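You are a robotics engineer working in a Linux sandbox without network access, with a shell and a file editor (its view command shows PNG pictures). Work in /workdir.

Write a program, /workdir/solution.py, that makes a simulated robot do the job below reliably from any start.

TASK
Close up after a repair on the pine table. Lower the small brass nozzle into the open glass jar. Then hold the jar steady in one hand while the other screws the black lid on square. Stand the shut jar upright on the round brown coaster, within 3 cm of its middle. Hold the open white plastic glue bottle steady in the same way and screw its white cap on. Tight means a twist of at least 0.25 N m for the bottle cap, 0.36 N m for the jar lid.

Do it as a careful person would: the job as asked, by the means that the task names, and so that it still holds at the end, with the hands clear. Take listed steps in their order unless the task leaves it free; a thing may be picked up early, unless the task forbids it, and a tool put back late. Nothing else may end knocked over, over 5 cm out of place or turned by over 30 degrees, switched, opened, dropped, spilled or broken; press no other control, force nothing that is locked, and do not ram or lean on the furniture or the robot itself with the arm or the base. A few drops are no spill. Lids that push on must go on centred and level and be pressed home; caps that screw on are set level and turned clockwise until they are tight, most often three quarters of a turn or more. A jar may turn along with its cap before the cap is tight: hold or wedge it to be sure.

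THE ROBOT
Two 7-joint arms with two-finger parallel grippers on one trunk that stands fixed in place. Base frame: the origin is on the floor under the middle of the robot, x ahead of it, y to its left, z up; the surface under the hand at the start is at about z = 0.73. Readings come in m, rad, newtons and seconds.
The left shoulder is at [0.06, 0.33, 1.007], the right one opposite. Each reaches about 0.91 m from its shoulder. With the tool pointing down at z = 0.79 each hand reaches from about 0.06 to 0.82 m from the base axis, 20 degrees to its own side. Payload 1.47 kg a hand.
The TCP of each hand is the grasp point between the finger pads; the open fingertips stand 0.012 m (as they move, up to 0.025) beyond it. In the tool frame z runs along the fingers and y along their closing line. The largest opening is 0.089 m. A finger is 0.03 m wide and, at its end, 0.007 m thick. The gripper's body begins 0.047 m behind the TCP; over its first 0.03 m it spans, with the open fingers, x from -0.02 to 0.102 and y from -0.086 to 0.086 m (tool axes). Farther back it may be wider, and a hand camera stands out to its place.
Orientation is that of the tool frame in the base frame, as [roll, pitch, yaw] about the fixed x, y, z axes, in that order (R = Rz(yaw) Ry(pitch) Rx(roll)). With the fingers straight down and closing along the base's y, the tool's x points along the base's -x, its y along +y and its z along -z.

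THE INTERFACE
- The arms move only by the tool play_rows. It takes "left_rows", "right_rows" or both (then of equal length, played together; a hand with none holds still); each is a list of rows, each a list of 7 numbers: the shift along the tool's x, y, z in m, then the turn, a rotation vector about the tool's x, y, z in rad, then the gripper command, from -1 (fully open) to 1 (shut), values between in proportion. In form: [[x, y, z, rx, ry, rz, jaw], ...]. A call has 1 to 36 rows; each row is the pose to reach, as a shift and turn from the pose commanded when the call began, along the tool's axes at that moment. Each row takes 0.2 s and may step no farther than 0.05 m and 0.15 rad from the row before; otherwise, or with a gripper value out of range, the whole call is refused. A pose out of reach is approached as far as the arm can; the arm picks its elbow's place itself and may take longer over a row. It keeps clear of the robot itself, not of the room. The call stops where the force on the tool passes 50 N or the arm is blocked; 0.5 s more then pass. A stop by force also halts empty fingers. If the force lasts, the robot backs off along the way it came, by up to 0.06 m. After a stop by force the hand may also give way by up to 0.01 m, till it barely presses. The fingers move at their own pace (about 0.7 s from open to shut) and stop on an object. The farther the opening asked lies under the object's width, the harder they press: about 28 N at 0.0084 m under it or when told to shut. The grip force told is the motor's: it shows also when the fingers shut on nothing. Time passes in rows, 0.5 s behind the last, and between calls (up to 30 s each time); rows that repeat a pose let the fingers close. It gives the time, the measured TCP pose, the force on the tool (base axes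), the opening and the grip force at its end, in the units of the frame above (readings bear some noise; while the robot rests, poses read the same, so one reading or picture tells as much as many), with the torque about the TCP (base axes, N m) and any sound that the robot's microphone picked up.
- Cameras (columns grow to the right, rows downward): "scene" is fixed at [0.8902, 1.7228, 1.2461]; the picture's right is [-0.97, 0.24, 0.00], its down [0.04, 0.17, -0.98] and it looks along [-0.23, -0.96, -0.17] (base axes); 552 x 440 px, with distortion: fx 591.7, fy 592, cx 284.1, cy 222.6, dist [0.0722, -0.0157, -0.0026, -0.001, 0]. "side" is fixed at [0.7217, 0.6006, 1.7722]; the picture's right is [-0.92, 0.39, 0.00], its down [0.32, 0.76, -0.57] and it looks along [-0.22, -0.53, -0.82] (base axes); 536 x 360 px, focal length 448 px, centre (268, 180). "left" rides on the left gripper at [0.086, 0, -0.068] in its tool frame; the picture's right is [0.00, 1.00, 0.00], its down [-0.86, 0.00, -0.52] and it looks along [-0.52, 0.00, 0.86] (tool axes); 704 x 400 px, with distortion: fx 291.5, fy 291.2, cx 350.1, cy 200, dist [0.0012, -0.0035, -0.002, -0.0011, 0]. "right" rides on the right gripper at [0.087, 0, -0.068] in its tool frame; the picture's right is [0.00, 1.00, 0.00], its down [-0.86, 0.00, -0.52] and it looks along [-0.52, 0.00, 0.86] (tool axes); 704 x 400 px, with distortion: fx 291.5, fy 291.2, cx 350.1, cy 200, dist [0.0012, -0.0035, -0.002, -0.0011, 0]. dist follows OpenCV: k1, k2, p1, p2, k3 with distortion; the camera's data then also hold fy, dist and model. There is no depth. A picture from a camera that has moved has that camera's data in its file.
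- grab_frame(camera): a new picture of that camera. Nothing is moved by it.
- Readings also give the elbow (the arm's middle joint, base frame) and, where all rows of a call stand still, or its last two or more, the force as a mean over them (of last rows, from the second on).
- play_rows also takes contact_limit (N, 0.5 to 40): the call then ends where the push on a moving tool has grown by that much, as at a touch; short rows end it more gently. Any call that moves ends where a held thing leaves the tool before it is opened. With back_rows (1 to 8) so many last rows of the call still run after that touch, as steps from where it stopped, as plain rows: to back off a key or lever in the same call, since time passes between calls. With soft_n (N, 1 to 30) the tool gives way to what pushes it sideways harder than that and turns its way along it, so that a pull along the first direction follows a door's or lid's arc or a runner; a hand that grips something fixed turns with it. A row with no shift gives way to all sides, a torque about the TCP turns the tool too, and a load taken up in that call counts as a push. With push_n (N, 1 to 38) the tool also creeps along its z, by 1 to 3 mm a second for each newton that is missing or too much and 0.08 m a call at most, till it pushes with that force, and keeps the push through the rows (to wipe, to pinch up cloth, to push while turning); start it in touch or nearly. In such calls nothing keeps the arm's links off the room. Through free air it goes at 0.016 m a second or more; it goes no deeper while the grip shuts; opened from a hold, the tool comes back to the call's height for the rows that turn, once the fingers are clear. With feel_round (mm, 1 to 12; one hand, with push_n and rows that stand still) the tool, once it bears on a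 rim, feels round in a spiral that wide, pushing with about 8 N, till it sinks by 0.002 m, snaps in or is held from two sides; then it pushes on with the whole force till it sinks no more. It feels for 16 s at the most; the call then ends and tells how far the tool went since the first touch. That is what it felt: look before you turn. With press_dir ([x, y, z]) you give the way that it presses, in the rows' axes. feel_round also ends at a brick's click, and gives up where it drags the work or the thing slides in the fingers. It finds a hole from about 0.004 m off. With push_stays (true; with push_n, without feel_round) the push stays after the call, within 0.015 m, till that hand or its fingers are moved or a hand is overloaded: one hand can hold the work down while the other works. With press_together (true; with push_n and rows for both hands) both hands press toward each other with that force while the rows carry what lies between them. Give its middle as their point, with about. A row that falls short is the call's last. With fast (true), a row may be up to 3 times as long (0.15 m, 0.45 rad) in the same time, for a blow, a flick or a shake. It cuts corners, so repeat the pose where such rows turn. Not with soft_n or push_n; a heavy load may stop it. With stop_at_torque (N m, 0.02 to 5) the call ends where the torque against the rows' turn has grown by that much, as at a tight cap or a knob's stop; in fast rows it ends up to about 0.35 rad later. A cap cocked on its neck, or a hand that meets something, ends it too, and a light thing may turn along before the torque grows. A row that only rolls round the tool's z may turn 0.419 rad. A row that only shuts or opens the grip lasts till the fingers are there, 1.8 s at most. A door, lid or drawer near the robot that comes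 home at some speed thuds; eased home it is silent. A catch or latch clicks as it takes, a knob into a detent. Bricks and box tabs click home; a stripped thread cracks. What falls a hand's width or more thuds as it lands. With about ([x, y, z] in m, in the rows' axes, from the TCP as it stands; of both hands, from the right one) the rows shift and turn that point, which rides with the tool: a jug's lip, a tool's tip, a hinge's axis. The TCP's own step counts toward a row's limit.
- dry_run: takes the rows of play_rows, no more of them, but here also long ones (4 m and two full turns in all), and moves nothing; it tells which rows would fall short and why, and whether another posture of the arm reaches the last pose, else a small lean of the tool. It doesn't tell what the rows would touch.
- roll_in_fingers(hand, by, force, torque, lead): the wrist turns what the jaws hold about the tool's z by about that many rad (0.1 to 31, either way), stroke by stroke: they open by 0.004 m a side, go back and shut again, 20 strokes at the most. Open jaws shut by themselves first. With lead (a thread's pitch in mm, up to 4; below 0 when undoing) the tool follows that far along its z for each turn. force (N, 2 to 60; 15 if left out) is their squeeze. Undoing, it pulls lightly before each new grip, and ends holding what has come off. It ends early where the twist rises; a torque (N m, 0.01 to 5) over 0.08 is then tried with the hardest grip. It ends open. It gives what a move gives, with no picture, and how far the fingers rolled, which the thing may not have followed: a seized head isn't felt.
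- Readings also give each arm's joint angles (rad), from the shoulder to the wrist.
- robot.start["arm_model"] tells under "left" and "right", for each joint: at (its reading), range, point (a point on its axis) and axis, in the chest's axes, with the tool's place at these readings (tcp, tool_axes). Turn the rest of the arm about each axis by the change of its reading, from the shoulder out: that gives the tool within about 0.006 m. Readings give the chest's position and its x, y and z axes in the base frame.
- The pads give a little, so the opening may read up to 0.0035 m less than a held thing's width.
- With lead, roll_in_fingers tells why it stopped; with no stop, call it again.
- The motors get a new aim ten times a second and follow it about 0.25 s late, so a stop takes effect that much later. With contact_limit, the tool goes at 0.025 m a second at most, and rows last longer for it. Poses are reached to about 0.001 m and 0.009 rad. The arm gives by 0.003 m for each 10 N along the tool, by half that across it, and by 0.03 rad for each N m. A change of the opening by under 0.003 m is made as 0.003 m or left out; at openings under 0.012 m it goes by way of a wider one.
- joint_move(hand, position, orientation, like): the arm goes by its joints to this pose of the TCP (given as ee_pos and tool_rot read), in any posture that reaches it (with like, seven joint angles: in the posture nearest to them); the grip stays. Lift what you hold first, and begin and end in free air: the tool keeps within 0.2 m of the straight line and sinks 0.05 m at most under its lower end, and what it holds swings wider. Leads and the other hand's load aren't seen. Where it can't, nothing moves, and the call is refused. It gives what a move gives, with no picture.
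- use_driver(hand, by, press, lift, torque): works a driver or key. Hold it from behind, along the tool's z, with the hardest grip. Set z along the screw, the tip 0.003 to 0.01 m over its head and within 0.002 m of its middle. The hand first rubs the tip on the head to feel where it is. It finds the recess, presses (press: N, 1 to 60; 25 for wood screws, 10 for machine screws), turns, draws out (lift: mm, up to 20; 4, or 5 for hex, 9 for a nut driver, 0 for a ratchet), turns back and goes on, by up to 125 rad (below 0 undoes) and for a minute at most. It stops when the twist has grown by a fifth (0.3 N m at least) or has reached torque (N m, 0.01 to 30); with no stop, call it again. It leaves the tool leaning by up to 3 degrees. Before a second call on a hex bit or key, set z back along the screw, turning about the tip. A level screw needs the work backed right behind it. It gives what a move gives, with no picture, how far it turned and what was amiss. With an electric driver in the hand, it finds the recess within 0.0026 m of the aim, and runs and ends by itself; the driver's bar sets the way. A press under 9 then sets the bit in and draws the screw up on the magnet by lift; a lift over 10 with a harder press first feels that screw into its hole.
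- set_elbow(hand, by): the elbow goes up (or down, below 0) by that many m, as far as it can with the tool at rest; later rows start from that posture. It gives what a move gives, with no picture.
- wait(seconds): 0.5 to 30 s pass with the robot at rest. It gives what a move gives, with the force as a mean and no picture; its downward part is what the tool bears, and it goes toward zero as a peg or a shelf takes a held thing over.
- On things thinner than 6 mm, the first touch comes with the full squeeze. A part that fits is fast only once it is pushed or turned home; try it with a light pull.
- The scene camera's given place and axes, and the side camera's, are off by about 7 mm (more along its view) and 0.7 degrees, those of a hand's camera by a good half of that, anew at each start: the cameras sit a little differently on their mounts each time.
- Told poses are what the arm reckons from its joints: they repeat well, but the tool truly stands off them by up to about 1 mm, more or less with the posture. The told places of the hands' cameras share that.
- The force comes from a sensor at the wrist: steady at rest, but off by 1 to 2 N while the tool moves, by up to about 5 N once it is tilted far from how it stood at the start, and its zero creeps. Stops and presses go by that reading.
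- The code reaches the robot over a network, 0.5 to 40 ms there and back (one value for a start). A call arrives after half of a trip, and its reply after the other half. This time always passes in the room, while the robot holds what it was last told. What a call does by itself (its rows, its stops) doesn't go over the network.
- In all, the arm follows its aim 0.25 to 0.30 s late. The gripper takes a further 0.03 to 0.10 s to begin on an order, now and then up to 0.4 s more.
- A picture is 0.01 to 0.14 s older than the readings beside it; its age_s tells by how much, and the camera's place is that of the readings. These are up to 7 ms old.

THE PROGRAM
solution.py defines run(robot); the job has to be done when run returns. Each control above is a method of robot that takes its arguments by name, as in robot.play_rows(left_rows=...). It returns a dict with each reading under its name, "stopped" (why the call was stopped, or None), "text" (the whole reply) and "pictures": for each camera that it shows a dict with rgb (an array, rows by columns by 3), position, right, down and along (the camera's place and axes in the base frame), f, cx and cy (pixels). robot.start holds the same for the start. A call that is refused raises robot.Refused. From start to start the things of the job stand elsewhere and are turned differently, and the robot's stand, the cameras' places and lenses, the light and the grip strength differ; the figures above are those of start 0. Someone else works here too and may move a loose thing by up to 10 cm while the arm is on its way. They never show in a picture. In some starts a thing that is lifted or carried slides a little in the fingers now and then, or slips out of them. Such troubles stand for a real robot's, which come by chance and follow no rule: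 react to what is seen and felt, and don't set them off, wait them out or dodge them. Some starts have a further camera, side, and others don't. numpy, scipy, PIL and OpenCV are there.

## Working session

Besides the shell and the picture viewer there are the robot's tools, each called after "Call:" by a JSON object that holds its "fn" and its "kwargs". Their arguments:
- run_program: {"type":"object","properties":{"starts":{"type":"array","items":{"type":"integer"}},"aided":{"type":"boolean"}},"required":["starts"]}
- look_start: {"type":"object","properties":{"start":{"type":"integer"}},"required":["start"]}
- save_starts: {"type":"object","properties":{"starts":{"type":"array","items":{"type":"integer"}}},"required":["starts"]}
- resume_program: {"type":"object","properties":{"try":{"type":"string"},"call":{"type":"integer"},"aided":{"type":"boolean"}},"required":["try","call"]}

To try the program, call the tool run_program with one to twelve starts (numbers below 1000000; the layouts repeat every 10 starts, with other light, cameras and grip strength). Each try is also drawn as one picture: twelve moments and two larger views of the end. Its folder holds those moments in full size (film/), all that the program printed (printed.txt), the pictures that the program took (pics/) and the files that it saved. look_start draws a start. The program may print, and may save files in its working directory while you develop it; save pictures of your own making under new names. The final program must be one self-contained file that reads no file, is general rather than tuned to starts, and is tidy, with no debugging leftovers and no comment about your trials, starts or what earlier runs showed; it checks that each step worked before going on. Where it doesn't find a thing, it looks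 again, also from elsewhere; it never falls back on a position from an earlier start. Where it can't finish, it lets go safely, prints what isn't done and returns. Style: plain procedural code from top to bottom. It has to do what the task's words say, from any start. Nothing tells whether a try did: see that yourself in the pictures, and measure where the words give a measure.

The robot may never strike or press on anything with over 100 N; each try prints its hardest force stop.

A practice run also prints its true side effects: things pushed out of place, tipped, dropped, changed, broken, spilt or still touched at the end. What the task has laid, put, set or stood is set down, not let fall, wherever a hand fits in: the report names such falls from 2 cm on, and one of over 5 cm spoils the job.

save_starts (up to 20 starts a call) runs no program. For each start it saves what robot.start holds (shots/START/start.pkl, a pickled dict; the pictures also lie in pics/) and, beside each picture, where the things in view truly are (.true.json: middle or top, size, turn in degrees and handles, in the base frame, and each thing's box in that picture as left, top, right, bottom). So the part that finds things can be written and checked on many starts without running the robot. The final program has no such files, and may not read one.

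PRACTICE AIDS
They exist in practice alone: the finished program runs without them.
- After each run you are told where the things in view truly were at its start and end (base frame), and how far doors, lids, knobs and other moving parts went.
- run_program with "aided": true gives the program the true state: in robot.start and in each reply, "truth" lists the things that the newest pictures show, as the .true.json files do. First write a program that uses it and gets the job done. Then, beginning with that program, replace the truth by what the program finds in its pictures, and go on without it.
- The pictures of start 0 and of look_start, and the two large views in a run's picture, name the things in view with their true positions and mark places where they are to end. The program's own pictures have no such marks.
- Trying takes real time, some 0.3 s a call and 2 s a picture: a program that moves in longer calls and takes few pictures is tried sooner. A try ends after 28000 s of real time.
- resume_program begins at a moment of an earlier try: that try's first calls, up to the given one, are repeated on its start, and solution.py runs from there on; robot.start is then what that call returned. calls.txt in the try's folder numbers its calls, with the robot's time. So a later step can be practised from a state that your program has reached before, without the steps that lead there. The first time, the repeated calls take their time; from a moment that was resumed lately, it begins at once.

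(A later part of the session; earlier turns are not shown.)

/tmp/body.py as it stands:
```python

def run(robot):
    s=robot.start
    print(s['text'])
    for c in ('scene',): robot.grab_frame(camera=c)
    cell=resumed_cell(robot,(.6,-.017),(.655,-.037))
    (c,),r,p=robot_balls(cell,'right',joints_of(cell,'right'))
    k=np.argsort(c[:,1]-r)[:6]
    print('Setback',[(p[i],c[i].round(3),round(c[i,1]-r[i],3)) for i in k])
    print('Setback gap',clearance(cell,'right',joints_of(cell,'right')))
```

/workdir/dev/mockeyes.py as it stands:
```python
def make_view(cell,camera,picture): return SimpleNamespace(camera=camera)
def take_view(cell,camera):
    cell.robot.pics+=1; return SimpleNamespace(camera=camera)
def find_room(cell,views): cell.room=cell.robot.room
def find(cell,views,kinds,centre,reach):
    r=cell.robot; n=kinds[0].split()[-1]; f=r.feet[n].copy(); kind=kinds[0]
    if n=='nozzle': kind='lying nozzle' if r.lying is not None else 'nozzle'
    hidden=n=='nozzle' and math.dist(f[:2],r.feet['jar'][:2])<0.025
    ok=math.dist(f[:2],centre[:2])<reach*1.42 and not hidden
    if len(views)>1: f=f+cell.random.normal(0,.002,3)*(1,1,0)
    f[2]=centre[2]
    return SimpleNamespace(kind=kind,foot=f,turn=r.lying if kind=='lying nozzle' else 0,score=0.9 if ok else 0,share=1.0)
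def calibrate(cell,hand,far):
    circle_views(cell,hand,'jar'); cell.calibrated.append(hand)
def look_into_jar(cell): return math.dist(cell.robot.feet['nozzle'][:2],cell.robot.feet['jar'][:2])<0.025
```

```bash
cd /workdir && cat dev/log.py dev/mock.py dev/ed.py dev/l.sh; ls dev runs | head -100
```

```text
def _wrap():
    import pickle, time
    NAMES={'spray nozzle':'nozzle','jar of fittings':'jar','coaster':'coaster','wood glue bottle':'bottle','bottle cap':'cap','jar lid':'lid'}
    SHOTS=[]; TRUTH={}; TAG=['']
    g=globals(); depth=[0]
    def tr(r):
        t={NAMES[t['name']]:t for t in r.get('truth',[]) if t['name'] in NAMES}
        for n in t:
            if n in TRUTH and (math.dist(t[n]['centre'],TRUTH[n]['centre'])>0.004 or abs(t[n]['tilt']-TRUTH[n]['tilt'])>4): print('      TRUE',n,TRUTH[n]['centre'],'->',t[n]['centre'],'tilt',t[n]['tilt'])
        TRUTH.update(t); return t
    def told(cell,names):
        out=[]
        for n in names:
            f=cell.things.get(n)
            if f is None: out.append(n+' MISSING'); continue
            e=f' err {((f.foot[:2]-TRUTH[n]["centre"][:2])*1000).round(1)}' if n in TRUTH else ''
            out.append(f'{f.kind} {f.foot.round(4)[:2]} s{f.score:.2f}/{f.share:.1f}{e}')
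        return '; '.join(out)
    def take_view(cell,camera):
        r=cell.robot.grab_frame(camera=camera); seen=list(tr(r))
        SHOTS.append(dict(tag=TAG[0],cam=camera,pic=r['pictures'][camera],truth=dict(TRUTH),seen=seen,held=dict(cell.held),loads=dict(cell.loads),error=cell.eyes[camera].error.copy(),room=vars(cell.room),
                          things={n:dict(vars(t)) for n,t in cell.things.items()},state={k:v for k,v in cell.now.items() if k not in('pictures','truth','arm_model','text')}))
        return make_view(cell,camera,r['pictures'][camera])
    g['take_view']=take_view
    def wrap(name):
        f=g[name]
        def w(cell,*a,**k):
            tag=' '.join(str(x) if isinstance(x,str) else getattr(x,'__name__','') for x in a).strip()
            t=time.process_time(); depth[0]+=1
            if name in('survey','look_at','look_into_jar'): TAG[0]=a[1] if a else name
            before={n:t.foot for n,t in cell.things.items()}
            try:
                r=f(cell,*a,**k)
                return r
            except Setback as e:
                r='!!'; raise
            finally:
                depth[0]-=1; h=next((x for x in a if isinstance(x,str) and x in HANDS),None) or next((x.hand for x in a if hasattr(x,'hand')),None); n=cell.now
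                x=locals().get('r'); x=round(float(x),4) if isinstance(x,(float,np.floating)) else x if isinstance(x,(str,bool)) else len(x) if isinstance(x,list) else 'None' if x is None and name=='look_at' else ''
                more=f" p={n[h+'_ee_pos']} F={n[h+'_contact_force']} Tz={n[h+'_ft_torque'][2]} o={n[h+'_opening']} {(n['stopped'] or '')[:70]}" if h else ''
                if name=='look_at': more=f' #{len(SHOTS)-1} '+told(cell,[a[1]]+[m for m in before if m!=a[1] and math.dist(before[m],cell.things[m].foot)>0])
                if name=='sort_out': more=f' #{len(SHOTS)-1} '+told(cell,kinds_of(cell))
                if name=='calibrate': more=f' {(cell.eyes[h].error*1000).round(1)} '+told(cell,kinds_of(cell))
                if name=='find_room': more=f' table {cell.room.table[0].round(3)[:2]} laptop {cell.room.laptop[0].round(3)[:2]}'
                print(f"[{n['time']:.0f}] {' '*depth[0]}{name} {tag} -> {x} cpu {time.process_time()-t:.1f}{more}")
        w.__name__=name; g[name]=w
    for n in 'find_room survey sort_out look_at look_around calibrate reach grasp take set_down set_on regrip screw back_out touch_down squeeze let_go hold_options shifting_options nozzle_options put_aside fetch_options look_into_jar make_room rearrange take_off'.split(): wrap(n)
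    p=g['play']
    def play(cell,hand,steps,**o):
        q0=joints_of(cell,hand); r=p(cell,hand,steps,**o); last=np.array(steps[-1],float)
        if abs(last[5])>0.04 or 'push_n' in o:
            print(f"[{r['time']:.0f}]      turn {last[5]:.2f} {o} z={r[hand+'_ee_pos'][2]} yaw={r[hand+'_tool_rot'][2]} F={r[hand+'_contact_force']} T={r[hand+'_ft_torque']} To={r[OTHER[hand]+'_ft_torque'][2]} {(r['stopped'] or '')[:80]}")
        odd={k:v for k,v in r.items() if 'heard' in k or 'reach' in k or 'short' in k or 'felt' in k or 'feel' in k or 'sound' in k}
        if odd: print('      ',odd)
        if 'feel_round' in o: print('      FEEL',[l for l in r['text'].split(chr(10)) if 'first touch' in l or l.startswith('stopped')])
        return r
    g['play']=play
    pt=g['pass_through']
    def pass_through(cell,hand,route):
        for q in route:
            q0=joints_of(cell,hand); t=cell.now['time']
            try: ok=pt(cell,hand,[q])
            except Setback: print(f"[{cell.now['time']:.0f}]   JM SETBACK",hand,'to',cell.now[hand+'_ee_pos'],cell.now['stopped']); raise
            if not ok:
                print('   JM FAIL',hand,'from',q0.round(3).tolist(),'to',q.round(3).tolist(),'got',cell.now[hand+'_joint angles'],'other',cell.now[OTHER[hand]+'_joint angles'],'gap',clearance(cell,hand,between(q0,q)).min().round(3)); return False
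            off=np.abs(joints_of(cell,hand)-q).max(); dt=cell.now['time']-t
            print(f"[{cell.now['time']:.0f}]        jm {hand} move {np.abs(q-q0).max():.2f} off {off:.2f} dt {dt:.1f} p={cell.now[hand+'_ee_pos']}",*( ['from',q0.round(3).tolist(),'to',q.round(3).tolist(),'got',cell.now[hand+'_joint angles']] if off>0.1 else []))
        return True
    g['pass_through']=pass_through
    run0=g['run']
    def run(robot):
        import io,sys
        out=sys.stdout; buf=sys.stdout=io.StringIO(); tr(robot.start)
        class Spy:
            def __getattr__(s,k): return getattr(real,k)
            def joint_move(s,**k):
                try: return real.joint_move(**k)
                except real.Refused as e: print('   REFUSED',e); raise
        real=robot; robot=Spy()
        try: run0(robot)
        finally:
            pickle.dump(SHOTS,open('shots.pkl','wb')); sys.stdout=out; open('log.txt','w').write(buf.getvalue())
            print('\n'.join(l[:200] for l in buf.getvalue().split('\n') if l.startswith(('Setback','Not done')) or ' screw ' in l[:16] or 'FEEL' in l))
    g['run']=run
_wrap()
"""Kinematic mock: python dev/mock.py first last [jitter]"""
import sys,time,glob,traceback; sys.path.insert(0,'/workdir/dev')
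from common import load,truth
for f in sorted(glob.glob('/workdir/src/[1-8]*.py')): exec(compile(open(f).read(),f,'exec'))
exec(compile(open('/workdir/dev/mockeyes.py').read(),'mockeyes','exec'))
np.set_printoptions(precision=3,suppress=True,linewidth=200)
LAP={0:(.705,-.037),1:(.655,-.037),2:(.655,-.037),3:(.605,-.087),4:(.655,-.037),5:(.605,-.037),6:(.655,-.037),7:(.705,-.037),8:(.655,-.037),9:(.705,-.087)}
class Mock:
    class Refused(Exception): pass
    def __init__(s,i,jitter):
        s.start=load(i%20); s.lap=LAP[i%10]; T={**truth(i%10),**truth(i%10+10)}
        s.feet={n:on_table(T[n]['centre']) for n in ('jar','bottle','lid','cap','nozzle','coaster')}
        s.room=make_room_model(on_table([s.lap[0]-0.055,s.lap[1]+0.02]),np.eye(3),on_table(s.lap),np.eye(3))
        rng=np.random.default_rng(i); s.moved=None; s.lying=rng.uniform(0,6.3) if i>=100 else None
        for n in rng.permutation(list(s.feet))[:jitter]:
            for _ in range(200):
                a=rng.uniform(0,6.3); p=s.feet[n]+rng.uniform(.05,.1)*np.array([math.cos(a),math.sin(a),0])
                if footing(s,p)>SHAPES[n][0][0]+0.005 and all(math.dist(p,f)>SHAPES[n][0][0]+SHAPES[m][0][0]+0.02 for m,f in s.feet.items() if m!=n): s.feet[n]=p; s.moved=(s.moved or [])+[(str(n),p[:2])]; break
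        s.arms={h:make_arm(s.start,h) for h in HANDS}; s.q={h:np.array(s.start[h+'_joint angles']) for h in HANDS}
        s.open={h:0.0888 for h in HANDS}; s.grab={h:None for h in HANDS}; s.t=0; s.calls=0; s.pics=0; s.turned={'lid':0,'cap':0}; s.tz={h:0 for h in HANDS}; s.log=[]
    def pose(s,h):
        (p,),(R,),_=forward(s.arms[h],s.q[h]); return p,R
    def reply(s,stopped=None):
        s.calls+=1; r=dict(stopped=stopped,time=s.t)
        for h in HANDS:
            p,R=s.pose(h); r.update({h+'_ee_pos':p.tolist(),h+'_tool_rot':Rotation.from_matrix(R).as_euler('xyz').tolist(),h+'_joint angles':s.q[h].tolist(),h+'_opening':s.open[h],
              h+'_gripper_force':28 if s.grab[h] else 0,h+'_ft_torque':[0,0,s.tz[h]],h+'_contact_force':[0,0,0]})
        return r
    def carry(s,h):
        if s.grab[h]:
            n,off=s.grab[h]; p,R=s.pose(h); new=p+R@off
            if n=='jar':
                for m in ('lid','nozzle'):
                    if math.dist(s.feet[m][:2],s.feet[n][:2])<0.01: s.feet[m]=s.feet[m]+new-s.feet[n]
            s.feet[n]=new
    def floor(s,n):
        f=s.feet[n]; d=lambda m: math.dist(f[:2],s.feet[m][:2])
        if n=='jar' and d('coaster')<0.05: return TABLE+0.008
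        if n=='lid' and d('jar')<0.01: return TABLE+0.089
        if n=='cap' and d('bottle')<0.01: return TABLE+0.129
        return TABLE
    def joint_move(s,hand,position,orientation,like):
        q,ok=inverse(s.arms[hand],np.array(position),Rotation.from_euler('xyz',orientation).as_matrix(),np.array(like))
        s.t+=1+np.abs(q[0]-s.q[hand]).max(); s.q[hand]=q[0]; s.carry(hand); return s.reply()
    def play_rows(s,left_rows=None,right_rows=None,contact_limit=None,stop_at_torque=None,push_n=None,feel_round=None):
        h='left' if left_rows else 'right'; rows=np.array(left_rows or right_rows); p,R=s.pose(h); stopped=None
        d=np.diff(np.vstack([np.zeros(7),rows]),axis=0)
        assert len(rows)<=36 and np.linalg.norm(d[:,:3],axis=1).max()<=0.05 and np.linalg.norm(d[:,3:6],axis=1).max()<=0.15,rows
        s.t+=0.5+max(0.2*len(rows),np.linalg.norm(rows[-1,:3])/0.025 if contact_limit else 0)
        w=(1-rows[-1,6])/2*0.089; row=rows[-1].copy()
        if s.grab[h] and w>s.open[h]:
            n=s.grab[h][0]; s.grab[h]=None; s.tz[h]=0
            if s.feet[n][2]-s.floor(n)>0.003 and n!='nozzle': s.log.append(f'{n} fell')
            s.feet[n][2]=s.floor(n)
        if not s.grab[h]:
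            if w<s.open[h]:
                for n in (('jar','bottle') if abs(R[2,2])<0.8 and p[2]>TABLE+0.05 else ())+('lid','cap','nozzle'):
                    tip=p+R[:,2]*0.01; f=s.feet[n]
                    if math.dist(tip[:2],f[:2])<0.025 and f[2]<tip[2]<f[2]+SHAPES[n][-1][1]+0.022 and w<WIDTHS[n]<s.open[h]: s.grab[h]=(n,(f-p)@R); w=WIDTHS[n]; break
            s.open[h]=w
        if s.grab[h] and s.grab[h][0] in s.turned and row[5]>0.01 and s.floor(s.grab[h][0])>TABLE:
            n=s.grab[h][0]
            if stop_at_torque and s.turned[n]+row[5]>4.6: row[5]=max(0.02,4.6-s.turned[n]); stopped='torque'
            s.turned[n]+=row[5]; s.tz[h]=max(0.04,1.4*(s.turned[n]-4.45))
        goal=p+R@row[:3]
        if s.grab[h] and goal[2]<p[2]:
            n=s.grab[h][0]; sink=s.floor(n)-(s.feet[n][2]+goal[2]-p[2])
            if sink>0: goal[2]+=sink; stopped='contact' if contact_limit else None
        track,good=follow(s.arms[h],s.q[h],goal[None],(R@Rotation.from_rotvec(row[3:6]).as_matrix())[None])
        if not good[0,-1]: s.log.append('follow failed')
        s.q[h]=track[0,-1]; s.carry(h); return s.reply(stopped)
if __name__=='__main__':
    a,b=int(sys.argv[1]),int(sys.argv[2]); jitter=int(sys.argv[3]) if len(sys.argv)>3 else 0
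    _carry=shift
    def shift(cell,name,*x,**k):
        cell.robot.log.append('carry '+name); return _carry(cell,name,*x,**k)
    _screw=screw
    def screw(cell,name,turn):
        R=pose_of(cell,OTHER[turn.hand])[1]
        cell.robot.log.append(f'{name}: {turn.hand} screws, stroke {turn.stroke:.2f}, hold heading {math.degrees(math.atan2(R[1,2],R[0,2])):.0f}'); return _screw(cell,name,turn)
    def print(*a,**k):
        if 'flush' in k: __builtins__.print(*a,**k)
        elif not a[0].startswith('Next'): r.log.append(a[0])
    for i in range(a,b+1):
        r=Mock(i,jitter); t=time.time()
        try: run(r); end='end'
        except Setback as e: end='SETBACK '+str(e)+' @'+' '.join(f.name for f in traceback.extract_tb(e.__traceback__)[2:])
        ok=math.dist(r.feet['jar'][:2],r.feet['coaster'][:2])<0.03 and min(r.turned.values())>4.6 and math.dist(r.feet['nozzle'][:2],r.feet['jar'][:2])<0.02
        print(i,'OK ' if ok else 'BAD',end,f'sim {r.t:.0f}s calls {r.calls} pics {r.pics} cpu {time.time()-t:.0f}s',r.log,r.moved or '',flush=True)
def sub(path, pairs):
    s=open(path).read()
    for a,b in pairs:
        assert s.count(a)==1,(path,a,s.count(a))
        s=s.replace(a,b)
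    open(path,'w').write(s)
def block(path,start,end,new):
    s=open(path).read(); i=s.index(start); j=s.index(end,i) if end else len(s)
    open(path,'w').write(s[:i]+new+s[j:])
#!/bin/bash
grep -v " jm " /workdir/runs/$1/log.txt | grep -v "${2:-      turn\|let_go\|back_out\|squeeze\|touch_down\|regrip\|reach \|survey }" | cut -c1-${3:-300}
dev:
a.png
aid.py
b.png
c1.py
c2.py
c3.py
c4.py
common.py
e1.py
e2.py
ed.py
k.py
kin0.py
l.sh
lib0.py
log.py
mkexp.py
mock.py
mockeyes.py
overlay.py
roommodel.py
sheet.py
sheet_left.png
sheet_right.png
sheet_scene.png
sheet_side.png
src_before_rework
study.py
t1.py
t2.py
t3.py
t4.py
t5.py
tools.py
v0.py
v1.py
v10.py
v11.py
v12.py
v13.py
v2.py
v3.py
v4.py
v5.py
v6.py
v7.py
v8.py
v9.py
x1.py
x2.py
zoom.py

runs:
002_start0
003_start0
004_start0
005_start0
006_start0
007_start0
008_start0
009_start0
010_start1
011_start1
012_start2
013_start3
014_start4
014_start5
014_start7
014_start9
015_start4
016_start4
017_start4
018_start4
019_start4
020_start4
021_start4
022_start0
022_start1
022_start4
022_start5
022_start6
022_start8
023_start6
```

```bash
cd /workdir && dev/l.sh 022_start4 "      turn\|let_go\|back_out\|squeeze\|touch_down\|regrip\|reach \|survey \|fetch_options" 220 | head -150
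```

```text
[0] find_room  ->  cpu 1.8 table [ 0.597 -0.011] laptop [ 0.658 -0.036]
   JM FAIL right from [-1.368, -0.232, 1.456, 1.672, 0.588, 1.55, 1.227] to [-2.153, -1.062, 0.874, 1.1, 0.509, 2.146, 2.218] got [-1.89, -0.675, 1.319, 1.129, 0.026, 2.032, 2.595] other [-0.136, 0.319, 0.48, 1.435, 0.03
[19]  find_room  ->  cpu 2.8 table [ 0.605 -0.014] laptop [ 0.657 -0.036]
[19]  sort_out  ->  cpu 3.6 #2 lid [0.3085 0.0042] s0.86/2.0 err [3.5 4.2]; jar [ 0.4403 -0.2084] s0.82/1.6 err [1.3 3.6]; bottle [0.2711 0.1345] s0.57/1.6 err [3.1 3.5]; coaster [ 0.818  -0.3869] s0.75/1.0 err [-2.  -1.
[30]   look_at left jar ->  cpu 0.3 #3 jar [ 0.4392 -0.2108] s0.76/1.0 err [0.2 1.2]
[35]   look_at left jar ->  cpu 0.2 #4 jar [ 0.4364 -0.2135] s0.76/1.0 err [-2.6 -1.5]
[38]   look_at left jar ->  cpu 0.3 #5 jar [ 0.44   -0.2135] s0.77/1.0 err [ 1.  -1.5]
[38]  calibrate left ->  cpu 2.6 [-1.4 -0.4 -5.5  1.1  2.9 -1. ] lid [3.048e-01 2.000e-04] s0.86/2.0 err [-0.2  0.2]; jar [ 0.4385 -0.2128] s0.77/1.0 err [-0.5 -0.8]; bottle [0.2711 0.1345] s0.57/1.6 err [3.1 3.5]; coast
[66]   look_at right jar ->  cpu 0.3 #6 jar [ 0.4421 -0.2131] s0.77/1.0 err [ 3.1 -1.1]
[70]   look_at right jar ->  cpu 0.2 #7 jar [ 0.4383 -0.2107] s0.74/1.0 err [-0.7  1.3]
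[72]   look_at right jar ->  cpu 0.3 #8 jar [ 0.4387 -0.2129] s0.77/1.0 err [-0.3 -0.9]
[72]  calibrate right ->  cpu 15.3 [-0.8 -2.   1.2  0.6  1.1  0.7] lid [ 3.095e-01 -1.000e-04] s0.86/2.0 err [ 4.5 -0.1]; jar [ 0.4404 -0.2114] s0.77/1.0 err [1.4 0.6]; bottle [0.2711 0.1345] s0.57/1.6 err [3.1 3.5]; coa
Next: lower the nozzle into the jar.
[72]  nozzle_options nozzle -> 1 cpu 1.6
[79]  look_at right nozzle ->  cpu 0.3 #9 nozzle [ 0.2662 -0.2106] s0.66/1.0 err [ 1.2 -0.6]
[85]  look_at right nozzle ->  cpu 0.3 #10 nozzle [ 0.2662 -0.2097] s0.66/1.0 err [1.2 0.3]
[95]  grasp nozzle ->  cpu 0.0 p=[0.2663, -0.2095, 0.7777] F=[-0.2, 0.2, -0.4] Tz=-0.01 o=0.014 
[96] take nozzle ->  cpu 0.0 p=[0.2663, -0.2095, 0.8264] F=[-0.3, 0.3, -1.0] Tz=-0.01 o=0.014 
      TRUE nozzle [0.265, -0.21, 0.751] -> [0.438, -0.214, 0.904] tilt 1
[101]  look_at right jar ->  cpu 0.3 #11 jar [ 0.4406 -0.2118] s0.77/1.0 err [1.6 0.2]
      TRUE nozzle [0.438, -0.214, 0.904] -> [0.438, -0.214, 0.87] tilt 2
[105]  look_at right jar ->  cpu 0.2 #12 jar [ 0.441  -0.2116] s0.73/0.8 err [2.  0.4]
      TRUE nozzle [0.438, -0.214, 0.87] -> [0.441, -0.212, 0.755] tilt 0
[136]  sort_out  ->  cpu 5.1 #15 lid [ 3.063e-01 -2.000e-04] s0.86/2.0 err [ 1.3 -0.2]; jar [ 0.4389 -0.2129] s0.82/1.6 err [-0.1 -0.9]; bottle [0.2685 0.1309] s0.58/1.5 err [ 0.5 -0.1]; coaster [ 0.8192 -0.3845] s0.76/1
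Next: screw the lid on the jar.
[152]  hold_options jar -> 2 cpu 38.3
[190]  look_at left jar ->  cpu 0.2 #16 jar [ 0.4394 -0.2115] s0.77/1.0 err [0.4 0.5]
[195]  look_at left jar ->  cpu 0.2 #17 jar [ 0.4393 -0.2111] s0.77/1.0 err [0.3 0.9]
[206] grasp jar ->  cpu 0.0 p=[0.4436, -0.2042, 0.7898] F=[-0.7, 0.0, 0.3] Tz=0.08 o=0.0644 
[211]  look_at right lid ->  cpu 0.2 #18 lid [3.072e-01 1.000e-04] s0.75/1.0 err [2.2 0.1]
[217]  look_at right lid ->  cpu 0.2 #19 lid [0.3076 0.0004] s0.75/1.0 err [2.6 0.4]
[227]  grasp lid ->  cpu 0.0 p=[0.3079, 0.0005, 0.7535] F=[-0.5, 0.3, -0.5] Tz=0.01 o=0.0553 
[228] take lid ->  cpu 0.0 p=[0.3081, 0.0001, 0.8031] F=[-0.5, 0.6, -0.8] Tz=-0.01 o=0.0553 
      TRUE lid [0.305, 0.0, 0.737] -> [0.438, -0.208, 0.907] tilt 0
[235]  look_at right jar ->  cpu 0.2 #20 jar [ 0.4413 -0.2119] s0.51/0.8 err [2.3 0.1]
[243] set_on jar ->  cpu 0.0 p=[0.4413, -0.2117, 0.8462] F=[-0.5, 0.3, -0.1] Tz=0.0 o=0.0553 stopped in row 3 (right hand): the force on the tool changed by as muc
[311] screw jar ->  cpu 0.3 p=[0.4402, -0.2112, 0.842] F=[-1.9, 2.9, 0.3] Tz=0.51 o=0.0553 
      TRUE lid [0.438, -0.208, 0.907] -> [0.44, -0.211, 0.824] tilt 0
[341]  sort_out  ->  cpu 2.8 #23 shut jar [ 0.4389 -0.2097] s0.84/1.6 err [-1.1  1.3]; bottle [0.2684 0.1303] s0.57/1.5 err [ 0.4 -0.7]; coaster [ 0.8201 -0.384 ] s0.76/1.0 err [0.1 1. ]; cap [0.3067 0.2005] s0.80/2.0 er
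Next: stand the jar on the coaster.
[347]  shifting_options jar  coaster -> 1 cpu 1.4
[352]  look_at right jar ->  cpu 0.1 #24 shut jar [ 0.4419 -0.2099] s0.77/1.0 err [1.9 1.1]
[356]  look_at right jar ->  cpu 0.1 #25 shut jar [ 0.4414 -0.2096] s0.76/1.0 err [1.4 1.4]
[367]  grasp jar ->  cpu 0.0 p=[0.4451, -0.2021, 0.7899] F=[-0.5, 0.4, 0.2] Tz=0.09 o=0.0637 
[368] take jar ->  cpu 0.0 p=[0.4448, -0.2033, 0.829] F=[-0.8, 0.2, -3.0] Tz=0.11 o=0.0637 
[383] set_down jar ->  cpu 0.0 p=[0.8142, -0.3785, 0.8014] F=[-0.6, 0.0, 0.2] Tz=0.1 o=0.0752 
      TRUE nozzle [0.442, -0.211, 0.755] -> [0.818, -0.386, 0.763] tilt 0
      TRUE jar [0.44, -0.211, 0.779] -> [0.822, -0.385, 0.787] tilt 0
      TRUE lid [0.44, -0.211, 0.824] -> [0.822, -0.385, 0.832] tilt 0
[396]  sort_out  ->  cpu 2.5 #28 shut jar [ 0.8222 -0.3845] s0.72/1.0 err [0.2 0.5]; bottle [0.2684 0.1306] s0.55/1.5 err [ 0.4 -0.4]; coaster [ 0.8203 -0.3854] s0.69/0.7 err [ 0.3 -0.4]; cap [0.3069 0.2004] s0.80/2.0 er
Next: screw the cap on the bottle.
[410]  hold_options bottle -> 2 cpu 35.0
[446]  look_at right bottle -> None cpu 0.2 #29 bottle [0.2684 0.1306] s0.55/1.5 err [ 0.4 -0.4]
[451]   look_at right bottle ->  cpu 0.2 #30 bottle [0.2721 0.1311] s0.69/1.0 err [4.1 0.1]
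[451]  look_around right bottle ->  cpu 0.6 p=[0.1575, 0.1302, 0.987] F=[-0.6, 0.4, -0.5] Tz=0.01 o=0.0738 
[456]  hold_options bottle -> 4 cpu 22.1
[482]  look_at right bottle -> None cpu 0.2 #31 bottle [0.2721 0.1311] s0.69/1.0 err [4.1 0.1]
[486]   look_at right bottle ->  cpu 0.3 #32 bottle [0.2717 0.1322] s0.57/0.9 err [3.7 1.2]
[486]  look_around right bottle ->  cpu 0.5 p=[0.1763, 0.0752, 0.9872] F=[-0.9, 0.3, -0.4] Tz=0.0 o=0.0738 
[490]  hold_options bottle -> 4 cpu 33.1
[524]  look_at right bottle -> None cpu 0.2 #33 bottle [0.2717 0.1322] s0.57/0.9 err [3.7 1.2]
   JM FAIL right from [-0.216, 0.92, 1.258, 1.787, -0.045, 1.621, -1.887] to [0.163, 1.65, 2.447, 1.739, -1.021, 2.545, -0.514] got [-0.148, 1.321, 2.164, 1.805, -0.838, 2.203, -0.791] other [0.106, -0.813, -0.387, 2.44,
[536]   look_at right bottle ->  cpu 0.2 #34 bottle [0.2689 0.1308] s0.67/1.0 err [ 0.9 -0.2]
[536]  look_around right bottle ->  cpu 1.4 p=[0.2155, 0.2278, 0.9874] F=[-0.5, 0.4, -0.9] Tz=0.01 o=0.0738 
[540]  hold_options bottle -> 3 cpu 33.1
[575]  look_at right bottle ->  cpu 0.2 #35 bottle [0.2686 0.1347] s0.43/0.9 err [0.6 3.7]
[580]  look_at right bottle -> None cpu 0.2 #36 bottle [0.2686 0.1347] s0.43/0.9 err [0.6 3.7]
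[584]   look_at right bottle ->  cpu 0.3 #37 bottle [0.2723 0.1325] s0.53/0.9 err [4.3 1.5]
[584]  look_around right bottle ->  cpu 0.8 p=[0.1732, 0.0786, 0.9869] F=[-0.7, 0.6, -0.5] Tz=-0.01 o=0.0738 
[589]  hold_options bottle -> 4 cpu 25.8
[618]  look_at right bottle -> None cpu 0.2 #38 bottle [0.2723 0.1325] s0.53/0.9 err [4.3 1.5]
[622]   look_at right bottle ->  cpu 0.2 #39 bottle [0.2705 0.1315] s0.56/0.9 err [2.5 0.5]
[622]  look_around right bottle ->  cpu 0.5 p=[0.1769, 0.0763, 0.9874] F=[-0.5, 0.7, -0.8] Tz=0.0 o=0.0738 
Setback: the bottle was found somewhere else at every look.
[637]  sort_out  ->  cpu 2.4 #42 shut jar [ 0.8221 -0.3841] s0.72/1.0 err [0.1 0.9]; bottle [0.2684 0.1311] s0.53/1.6 err [0.4 0.1]; coaster [ 0.8198 -0.3856] s0.68/0.7 err [-0.2 -0.6]; cap [0.307  0.2007] s0.81/2.0 err 
Next: screw the cap on the bottle.
[650]  hold_options bottle -> 4 cpu 35.0
[683]  look_at right bottle ->  cpu 0.2 #43 bottle [0.2679 0.1342] s0.44/0.9 err [-0.1  3.2]
[688]  look_at right bottle -> None cpu 0.2 #44 bottle [0.2679 0.1342] s0.44/0.9 err [-0.1  3.2]
[694]   look_at right bottle ->  cpu 0.4 #45 bottle [0.2703 0.1309] s0.55/0.9 err [ 2.3 -0.1]
[694]  look_around right bottle ->  cpu 1.2 p=[0.1718, 0.0788, 0.9868] F=[-0.3, 1.0, -0.6] Tz=0.0 o=0.0738 
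[698]  hold_options bottle -> 4 cpu 34.3
[731]  look_at right bottle -> None cpu 0.2 #46 bottle [0.2703 0.1309] s0.55/0.9 err [ 2.3 -0.1]
[737]   look_at right bottle ->  cpu 0.2 #47 bottle [0.2708 0.1312] s0.56/0.9 err [2.8 0.2]
[737]  look_around right bottle ->  cpu 0.6 p=[0.1746, 0.0747, 0.987] F=[-0.1, 0.6, -0.4] Tz=0.0 o=0.0738 
[741]  hold_options bottle -> 3 cpu 37.5
[776]  look_at right bottle ->  cpu 0.2 #48 bottle [0.2683 0.1347] s0.40/0.9 err [0.3 3.7]
[780]  look_at right bottle -> None cpu 0.2 #49 bottle [0.2683 0.1347] s0.40/0.9 err [0.3 3.7]
[788]   look_at right bottle ->  cpu 0.2 #50 bottle [0.2719 0.1305] s0.68/1.0 err [ 3.9 -0.5]
[788]  look_around right bottle ->  cpu 0.7 p=[0.1569, 0.1338, 0.9876] F=[0.0, 0.7, -0.4] Tz=0.0 o=0.0738 
[794]  hold_options bottle -> 4 cpu 44.0
[829]  look_at right bottle ->  cpu 0.2 #51 bottle [0.2683 0.1349] s0.40/0.9 err [0.3 3.9]
[834]  look_at right bottle -> None cpu 0.2 #52 bottle [0.2683 0.1349] s0.40/0.9 err [0.3 3.9]
[843]   look_at right bottle ->  cpu 0.2 #53 bottle [0.2727 0.1319] s0.56/0.9 err [4.7 0.9]
[843]  look_around right bottle ->  cpu 0.9 p=[0.172, 0.0795, 0.9873] F=[0.1, 0.5, -0.5] Tz=0.01 o=0.0738 
[848]  hold_options bottle -> 3 cpu 39.4
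[883]  look_at right bottle -> None cpu 0.2 #54 bottle [0.2727 0.1319] s0.56/0.9 err [4.7 0.9]
[887]   look_at right bottle ->  cpu 0.4 #55 bottle [0.2728 0.1326] s0.56/0.9 err [4.8 1.6]
[887]  look_around right bottle ->  cpu 0.6 p=[0.177, 0.0762, 0.9867] F=[-0.7, 0.4, -0.6] Tz=0.0 o=0.0738 
Setback: the bottle was found somewhere else at every look.
[901]  sort_out  ->  cpu 2.7 #58 shut jar [ 0.8213 -0.3835] s0.74/1.1 err [-0.7  1.5]; bottle [0.2676 0.13  ] s0.55/1.4 err [-0.4 -1. ]; coaster [ 0.8194 -0.3854] s0.75/1.0 err [-0.6 -0.4]; cap [0.3071 0.2005] s0.80/2.0 
Next: screw the cap on the bottle.
[910]  hold_options bottle -> 1 cpu 31.2
   JM FAIL right from [-1.991, -1.62, 0.613, 2.361, 0.81, 2.227, 2.471] to [-2.312, -1.766, 0.404, 2.169, 1.897, 2.921, 0.77] got [-1.672, -1.332, 0.745, 2.155, 1.37, 2.215, 0.71] other [0.216, -0.85, -0.456, 2.436, -0.3
[960]  look_at right bottle -> None cpu 0.2 #59 bottle [0.2676 0.13  ] s0.55/1.4 err [-0.4 -1. ]
[964]   look_at right bottle ->  cpu 0.4 #60 bottle [0.2724 0.1324] s0.53/0.9 err [4.4 1.4]
[964]  look_around right bottle ->  cpu 0.6 p=[0.1719, 0.0742, 0.9867] F=[-0.3, 0.2, -0.7] Tz=0.0 o=0.0738 
[970]  hold_options bottle -> 4 cpu 25.2
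[1001]  look_at right bottle -> None cpu 0.2 #61 bottle [0.2724 0.1324] s0.53/0.9 err [4.4 1.4]
[1005]   look_at right bottle ->  cpu 0.3 #62 bottle [0.2722 0.1329] s0.56/0.9 err [4.2 1.9]
[1005]  look_around right bottle ->  cpu 0.9 p=[0.1765, 0.0764, 0.9866] F=[-0.6, -0.1, -0.7] Tz=0.0 o=0.0738 
[1011]  hold_options bottle -> 3 cpu 40.5
[1046]  look_at right bottle -> None cpu 0.1 #63 bottle [0.2722 0.1329] s0.56/0.9 err [4.2 1.9]
[1055]   look_at right bottle ->  cpu 0.3 #64 bottle [0.2716 0.1308] s0.68/1.0 err [ 3.6 -0.2]
[1055]  look_around right bottle ->  cpu 0.8 p=[0.1605, 0.1329, 0.9865] F=[-0.5, 0.0, -0.4] Tz=0.01 o=0.0738 
[1060]  hold_options bottle -> 2 cpu 38.6
[1095]  look_at right bottle -> None cpu 0.2 #65 bottle [0.2716 0.1308] s0.68/1.0 err [ 3.6 -0.2]
[1101]   look_at right bottle ->  cpu 0.3 #66 bottle [0.2715 0.1303] s0.71/1.0 err [ 3.5 -0.7]
[1101]  look_around right bottle ->  cpu 0.9 p=[0.1607, 0.1302, 0.9875] F=[-0.6, 0.1, -0.2] Tz=0.0 o=0.0738 
[1106]  hold_options bottle -> 4 cpu 37.5
[1141]  look_at right bottle -> None cpu 0.2 #67 bottle [0.2715 0.1303] s0.71/1.0 err [ 3.5 -0.7]
[1145]   look_at right bottle ->  cpu 0.3 #68 bottle [0.2713 0.1317] s0.70/1.0 err [3.3 0.7]
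[1145]  look_around right bottle ->  cpu 0.5 p=[0.1613, 0.1299, 0.9876] F=[-0.4, 0.0, -0.5] Tz=0.01 o=0.0738 
Setback: the bottle was found somewhere else at every look.
[1159]  sort_out  ->  cpu 2.7 #71 shut jar [ 0.8214 -0.3832] s0.72/1.1 err [-0.6  1.8]; bottle [0.2682 0.1306] s0.57/1.3 err [ 0.2 -0.4]; coaster [ 0.8188 -0.3858] s0.74/1.0 err [-1.2 -0.8]; cap [0.3073 0.2005] s0.81/2.0
Next: screw the cap on the bottle.
[1173]  hold_options bottle -> 0 cpu 34.3
[1173]  hold_options bottle -> 4 cpu 5.8
[1173]  shifting_options cap -> 1 cpu 11.7
[1173]   shifting_options cap -> 1 cpu 41.7
[1209]   look_at left cap ->  cpu 0.2 #72 cap [0.3056 0.2005] s0.75/1.0 err [0.6 0.5]
[1216]   look_at left cap ->  cpu 0.1 #73 cap [0.3052 0.2004] s0.72/0.8 err [0.2 0.4]
[1227]   grasp cap ->  cpu 0.0 p=[0.3084, 0.203, 0.7614] F=[-0.7, 0.4, 0.3] Tz=0.07 o=0.0364 
[1228]  take cap ->  cpu 0.0 p=[0.3078, 0.204, 0.8111] F=[-0.4, 0.6, 0.6] Tz=0.06 o=0.0364 
[1239]  set_down cap ->  cpu 0.0 p=[0.3834, -0.0171, 0.7614] F=[-0.4, 0.5, 0.0] Tz=0.06 o=0.0486 
[1241] rearrange bottle ->  cpu 59.7
      TRUE cap [0.305, 0.2, 0.738] -> [0.381, -0.02, 0.738] tilt 0
[1256]  sort_out  ->  cpu 3.1 #76 shut jar [ 0.8221 -0.3842] s0.73/1.0 err [0.1 0.8]; bottle [0.2679 0.1302] s0.68/1.6 err [-0.1 -0.8]; coaster [ 0.82   -0.3853] s0.77/1.0 err [-0.  -0.3]; cap [ 0.381  -0.0198] s0.85/2.0
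Next: screw the cap on the bottle.
[1269]  hold_options bottle -> 4 cpu 12.1
[1284]  look_at left bottle ->  cpu 0.3 #77 bottle [0.268  0.1307] s0.55/0.9 err [ 0.  -0.3]
[1289]  look_at left bottle ->  cpu 0.2 #78 bottle [0.2683 0.1308] s0.43/0.8 err [ 0.3 -0.2]
[1299] grasp bottle ->  cpu 0.0 p=[0.2721, 0.1383, 0.8107] F=[-0.8, 0.3, 0.7] Tz=0.16 o=0.05 
[1306]  look_at right cap ->  cpu 0.3 #79 cap [ 0.3824 -0.0196] s0.77/1.0 err [1.4 0.4]
[1312]  look_at right cap ->  cpu 0.2 #80 cap [ 0.383  -0.0189] s0.76/1.0 err [2.  1.1]
[1320]  grasp cap ->  cpu 0.0 p=[0.383, -0.0189, 0.7564] F=[-0.6, -0.7, -0.3] Tz=0.02 o=0.0364 
[1321] take cap ->  cpu 0.0 p=[0.3826, -0.02, 0.8062] F=[-0.3, -0.9, -0.5] Tz=0.01 o=0.0364 
      TRUE cap [0.381, -0.02, 0.738] -> [0.268, 0.128, 0.941] tilt 0
[1328]  look_at right bottle ->  cpu 0.1 #81 bottle [0.2697 0.1309] s0.56/1.0 err [ 1.7 -0.1]
      FEEL ['the right tool went since the first touch: [-0.0006, 0.0011, -0.0094]', 'stopped in row 8 (right hand): it sank and bears again, or is held from two sides; the commanded pose is now the measured one']
```

```bash
cd /workdir && cat dev/mockeyes.py; cat dev/mkexp.py; tail -30 runs/022_start4/calls.txt | cut -c1-200
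```

```text
def make_view(cell,camera,picture): return SimpleNamespace(camera=camera)
def take_view(cell,camera):
    cell.robot.pics+=1; return SimpleNamespace(camera=camera)
def find_room(cell,views): cell.room=cell.robot.room
def find(cell,views,kinds,centre,reach):
    r=cell.robot; n=kinds[0].split()[-1]; f=r.feet[n].copy(); kind=kinds[0]
    if n=='nozzle': kind='lying nozzle' if r.lying is not None else 'nozzle'
    hidden=n=='nozzle' and math.dist(f[:2],r.feet['jar'][:2])<0.025
    ok=math.dist(f[:2],centre[:2])<reach*1.42 and not hidden
    if len(views)>1: f=f+cell.random.normal(0,.002,3)*(1,1,0)
    f[2]=centre[2]
    return SimpleNamespace(kind=kind,foot=f,turn=r.lying if kind=='lying nozzle' else 0,score=0.9 if ok else 0,share=1.0)
def calibrate(cell,hand,far):
    circle_views(cell,hand,'jar'); cell.calibrated.append(hand)
def look_into_jar(cell): return math.dist(cell.robot.feet['nozzle'][:2],cell.robot.feet['jar'][:2])<0.025
"""python dev/mkexp.py body.py : solution.py = src + log + a cell for resumed tries + body"""
import sys,glob,pickle
sys.path.insert(0,'/workdir/dev')
from common import load
S=load(0)
keep={k:S[k] for k in ('arm_model','chest position','left_joint angles','right_joint angles')}
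src=''.join(open(f).read() for f in sorted(glob.glob('/workdir/src/[1-8]*.py')))
src+=f'''

START0={keep!r}
def resumed_cell(robot,table,laptop,errors=None):
    now=dict(robot.start); robot.start.update({{k:v for k,v in START0.items()}})
    cell=SimpleNamespace(robot=robot,now=now,random=np.random.default_rng(1),arms={{h:make_arm(START0,h) for h in HANDS}},
        grips={{h:0.0 if now[h+'_gripper_force']>10 else now[h+'_opening'] for h in HANDS}},loads=dict.fromkeys(HANDS,NO_LOAD),held=dict.fromkeys(HANDS),parked=dict.fromkeys(HANDS),
        calibrated=list(HANDS),things={{}},done=set(),shut={{}},levels={{}})
    cell.steps=[1]
    cell.eyes={{h:SimpleNamespace(place=np.array([.086,0,-.068]),view=np.array([-.516,0,.857]),error=np.array(errors[h])/1000 if errors else np.zeros(6)) for h in HANDS}}
    cell.room=make_room_model(on_table(table),np.eye(3),on_table(laptop),np.eye(3))
    return cell
'''
open('/workdir/solution.py','w').write(src+open(sys.argv[1]).read()+open('/workdir/dev/log.py').read())
708 1686.7 s play_rows
709 1687.9 s play_rows
710 1688.8 s play_rows
711 1689.8 s play_rows
712 1690.8 s play_rows
713 1691.8 s play_rows
714 1693.1 s play_rows
715 1694.5 s play_rows
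716 1695.7 s play_rows
717 1698.2 s joint_move
718 1700.5 s joint_move
719 1702.1 s play_rows
720 1703.0 s play_rows
721 1704.2 s play_rows
722 1705.6 s play_rows
723 1707.2 s play_rows
724 1711.9 s joint_move
725 1712.0 s grab_frame
726 1714.4 s joint_move
727 1716.8 s joint_move
728 1718.3 s joint_move
729 1718.3 s grab_frame
730 1722.2 s joint_move
731 1722.2 s grab_frame
732 1725.9 s joint_move
733 1728.0 s joint_move
734 1729.9 s joint_move
735 1733.2 s joint_move
736 1735.6 s joint_move
737 1737.5 s joint_move
```

```bash
cd /workdir && dev/l.sh 022_start4 "      turn\|let_go\|back_out\|squeeze\|touch_down\|regrip\|reach \|survey \|fetch_options" 220 | tail -n +150; grep -h "JM FAIL" runs/022_*/log.txt | cut -c1-260 | head -30
```

```text
      FEEL ['the right tool went since the first touch: [-0.0006, 0.0011, -0.0094]', 'stopped in row 8 (right hand): it sank and bears again, or is held from two sides; the commanded pose is now the measured one']
[1342] set_on bottle ->  cpu 0.0 p=[0.269, 0.1336, 0.8853] F=[-1.4, -0.3, -0.1] Tz=0.01 o=0.036 stopped in row 8 (right hand): it sank and bears again, or is held fro
[1374] screw bottle -> !! cpu 0.2 p=[0.267, 0.1368, 0.8837] F=[-0.3, -0.3, -0.2] Tz=0.02 o=0.0469 
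Setback: the right hand stayed 0.004 m short of its aim (no stop was told).
      TRUE bottle [0.268, 0.131, 0.799] -> [0.278, 0.131, 0.799] tilt 0
      TRUE cap [0.268, 0.128, 0.941] -> [0.278, 0.131, 0.864] tilt 0
[1401]  sort_out  ->  cpu 2.5 #84 shut jar [ 0.8217 -0.3838] s0.71/1.0 err [-0.3  1.2]; shut bottle [0.2818 0.1303] s0.68/1.2 err [ 3.8 -0.7]; coaster [ 0.8196 -0.3856] s0.69/0.7 err [-0.4 -0.6]
Next: screw the cap on the bottle.
[1413]  hold_options bottle -> 4 cpu 8.1
[1422]  look_at left bottle ->  cpu 0.3 #85 shut bottle [0.2778 0.1329] s0.71/0.9 err [-0.2  1.9]
[1427]  look_at left bottle ->  cpu 0.4 #86 shut bottle [0.2771 0.1338] s0.58/0.7 err [-0.9  2.8]
[1439] grasp bottle ->  cpu 0.0 p=[0.2801, 0.1416, 0.8109] F=[-0.8, 0.6, 0.7] Tz=0.18 o=0.05 
[1444]  look_at right bottle ->  cpu 0.1 #87 shut bottle [0.2839 0.131 ] s0.46/1.0 err [6.9 0. ]
[1449]  look_at right bottle ->  cpu 0.1 #88 shut bottle [0.2825 0.1312] s0.45/1.0 err [5.5 0.2]
[1453]  look_at right bottle -> None cpu 0.2 #89 shut bottle [0.2825 0.1312] s0.45/1.0 err [5.5 0.2]
[1458]   look_at right bottle ->  cpu 0.2 #90 shut bottle [0.2772 0.1314] s0.68/1.0 err [0.2 0.4]
[1458]  look_around right bottle ->  cpu 0.5 p=[0.187, 0.1859, 0.9874] F=[-0.5, -0.2, -0.2] Tz=0.01 o=0.0738 
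[1464]  look_at right bottle ->  cpu 0.1 #91 shut bottle [0.2847 0.1312] s0.45/1.0 err [7.7 0.2]
[1468]  look_at right bottle ->  cpu 0.1 #92 shut bottle [0.2826 0.1315] s0.43/1.0 err [5.6 0.5]
[1473]  look_at right bottle -> None cpu 0.1 #93 shut bottle [0.2826 0.1315] s0.43/1.0 err [5.6 0.5]
[1478]   look_at right bottle ->  cpu 0.3 #94 shut bottle [0.279  0.1306] s0.72/1.0 err [ 2.  -0.4]
[1478]  look_around right bottle ->  cpu 0.5 p=[0.1723, 0.1308, 0.9875] F=[-0.2, -0.5, -0.2] Tz=0.0 o=0.0738 
[1484]  look_at right bottle ->  cpu 0.1 #95 shut bottle [0.2843 0.1312] s0.46/1.0 err [7.3 0.2]
[1488]  look_at right bottle -> None cpu 0.1 #96 shut bottle [0.2843 0.1312] s0.46/1.0 err [7.3 0.2]
[1493]   look_at right bottle ->  cpu 0.2 #97 shut bottle [0.2791 0.1313] s0.71/1.0 err [2.1 0.3]
[1493]  look_around right bottle ->  cpu 0.5 p=[0.1734, 0.1309, 0.9871] F=[0.0, -0.4, -0.3] Tz=0.0 o=0.0738 
Setback: the bottle was found somewhere else at every look.
[1518]  sort_out  ->  cpu 2.0 #100 shut jar [ 0.8211 -0.383 ] s0.71/1.0 err [-0.9  2. ]; shut bottle [0.2807 0.1305] s0.60/1.7 err [ 3.7 -0.5]; coaster [ 0.8198 -0.3843] s0.69/0.7 err [-0.2  0.7]
Next: screw the cap on the bottle.
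[1529]  hold_options bottle -> 4 cpu 5.5
[1537]  look_at left bottle ->  cpu 0.2 #101 shut bottle [0.2771 0.1329] s0.71/0.9 err [0.1 1.9]
[1542]  look_at left bottle ->  cpu 0.4 #102 shut bottle [0.2775 0.1338] s0.55/0.6 err [0.5 2.8]
[1553] grasp bottle ->  cpu 0.0 p=[0.2795, 0.1417, 0.8105] F=[-1.0, 0.8, 0.7] Tz=0.14 o=0.05 
[1560]  look_at right bottle ->  cpu 0.2 #103 shut bottle [0.284  0.1315] s0.44/1.0 err [7.  0.5]
[1564]  look_at right bottle -> None cpu 0.1 #104 shut bottle [0.284  0.1315] s0.44/1.0 err [7.  0.5]
[1569]   look_at right bottle ->  cpu 0.2 #105 shut bottle [0.2763 0.1316] s0.69/1.0 err [-0.7  0.6]
[1569]  look_around right bottle ->  cpu 0.4 p=[0.1875, 0.1862, 0.987] F=[-0.1, -0.4, -0.2] Tz=0.0 o=0.0738 
[1574]  look_at right bottle ->  cpu 0.2 #106 shut bottle [0.2848 0.1315] s0.46/1.0 err [7.8 0.5]
[1579]  look_at right bottle ->  cpu 0.1 #107 shut bottle [0.2821 0.1314] s0.41/1.0 err [5.1 0.4]
[1583]  look_at right bottle -> None cpu 0.2 #108 shut bottle [0.2821 0.1314] s0.41/1.0 err [5.1 0.4]
[1587]   look_at right bottle ->  cpu 0.3 #109 shut bottle [0.2763 0.1314] s0.70/1.0 err [-0.7  0.4]
[1587]  look_around right bottle ->  cpu 0.6 p=[0.1859, 0.1865, 0.9867] F=[-0.2, -0.7, -0.2] Tz=0.01 o=0.0738 
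[1593]  look_at right bottle ->  cpu 0.2 #110 shut bottle [0.2834 0.1321] s0.46/1.0 err [6.4 1.1]
[1598]  look_at right bottle ->  cpu 0.2 #111 shut bottle [0.2826 0.1316] s0.43/1.0 err [5.6 0.6]
[1602]  look_at right bottle -> None cpu 0.2 #112 shut bottle [0.2826 0.1316] s0.43/1.0 err [5.6 0.6]
[1607]   look_at right bottle ->  cpu 0.3 #113 shut bottle [0.2786 0.1314] s0.71/1.0 err [1.6 0.4]
[1607]  look_around right bottle ->  cpu 0.6 p=[0.1721, 0.1317, 0.9871] F=[-0.2, -0.5, -0.3] Tz=0.0 o=0.0738 
Setback: the bottle was found somewhere else at every look.
[1629]  sort_out  ->  cpu 2.3 #116 shut jar [ 0.8211 -0.3831] s0.72/1.0 err [-0.9  1.9]; shut bottle [0.2776 0.1314] s0.74/1.7 err [0.6 0.4]; coaster [ 0.8195 -0.3857] s0.79/1.3 err [-0.5 -0.7]
Next: screw the cap on the bottle.
[1644]  hold_options bottle -> 4 cpu 9.2
[1652]  look_at left bottle ->  cpu 0.3 #117 shut bottle [0.2767 0.1329] s0.69/0.9 err [-0.3  1.9]
[1658]  look_at left bottle ->  cpu 0.2 #118 shut bottle [0.2768 0.134 ] s0.56/0.7 err [-0.2  3. ]
[1668] grasp bottle ->  cpu 0.0 p=[0.2791, 0.1412, 0.8106] F=[-0.5, 0.4, 0.8] Tz=0.14 o=0.05 
[1675]  look_at right bottle ->  cpu 0.3 #119 shut bottle [0.2768 0.1333] s0.56/1.0 err [0.8 2.3]
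[1680]  look_at right bottle ->  cpu 0.2 #120 shut bottle [0.2769 0.134 ] s0.56/1.0 err [0.9 3. ]
[1692] screw bottle ->  cpu 0.1 p=[0.2767, 0.1343, 0.885] F=[-0.1, -0.7, -0.6] Tz=0.39 o=0.0367 
[1722]  sort_out  ->  cpu 2.1 #123 shut jar [ 0.8219 -0.383 ] s0.73/1.1 err [-0.1  2. ]; shut bottle [0.2784 0.131 ] s0.62/1.7 err [ 1.4 -1. ]; coaster [ 0.8195 -0.3863] s0.74/1.0 err [-0.5 -1.3]
   JM FAIL right from [-1.368, -0.232, 1.456, 1.672, 0.588, 1.55, 1.227] to [-2.153, -1.062, 0.874, 1.1, 0.509, 2.146, 2.218] got [-1.89, -0.675, 1.319, 1.129, 0.026, 2.032, 2.595] other [-0.136, 0.319, 0.48, 1.435, 0.038, 1.929, -2.772] gap 0.032
   JM FAIL right from [-0.216, 0.92, 1.258, 1.787, -0.045, 1.621, -1.887] to [0.163, 1.65, 2.447, 1.739, -1.021, 2.545, -0.514] got [-0.148, 1.321, 2.164, 1.805, -0.838, 2.203, -0.791] other [0.106, -0.813, -0.387, 2.44, -0.279, 1.482, -2.499] gap 0.048
   JM FAIL right from [-1.991, -1.62, 0.613, 2.361, 0.81, 2.227, 2.471] to [-2.312, -1.766, 0.404, 2.169, 1.897, 2.921, 0.77] got [-1.672, -1.332, 0.745, 2.155, 1.37, 2.215, 0.71] other [0.216, -0.85, -0.456, 2.436, -0.339, 1.506, -2.429] gap 0.025
   JM FAIL right from [-0.515, -0.555, 0.283, 2.316, 0.148, 1.365, -1.087] to [-0.58, -0.931, 0.396, 1.814, 0.233, 1.429, -1.256] got [-0.15, -0.806, 0.312, 1.82, -0.105, 1.407, -0.981] other [0.508, -0.976, -0.607, 2.414, -0.49, 1.604, -2.243] gap 0.017
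   JM FAIL left from [0.492, -0.965, -0.599, 2.414, -0.483, 1.6, 2.461] to [1.704, -1.303, -0.587, 1.815, -0.863, 2.16, 0.394] got [1.368, -1.079, -0.696, 1.861, -0.658, 1.909, 0.157] other [0.656, 0.115, 0.71, 1.878, -0.079, 1.176, -1.225] gap 0.036
   JM FAIL left from [1.368, -1.079, -0.696, 1.861, -0.658, 1.909, 0.157] to [2.915, -1.641, -0.574, 1.217, -1.244, 2.721, -1.674] got [2.592, -1.274, -1.176, 1.3, -0.813, 2.313, -1.969] other [0.656, 0.115, 0.71, 1.878, -0.079, 1.178, -1.225] gap 0.02
```

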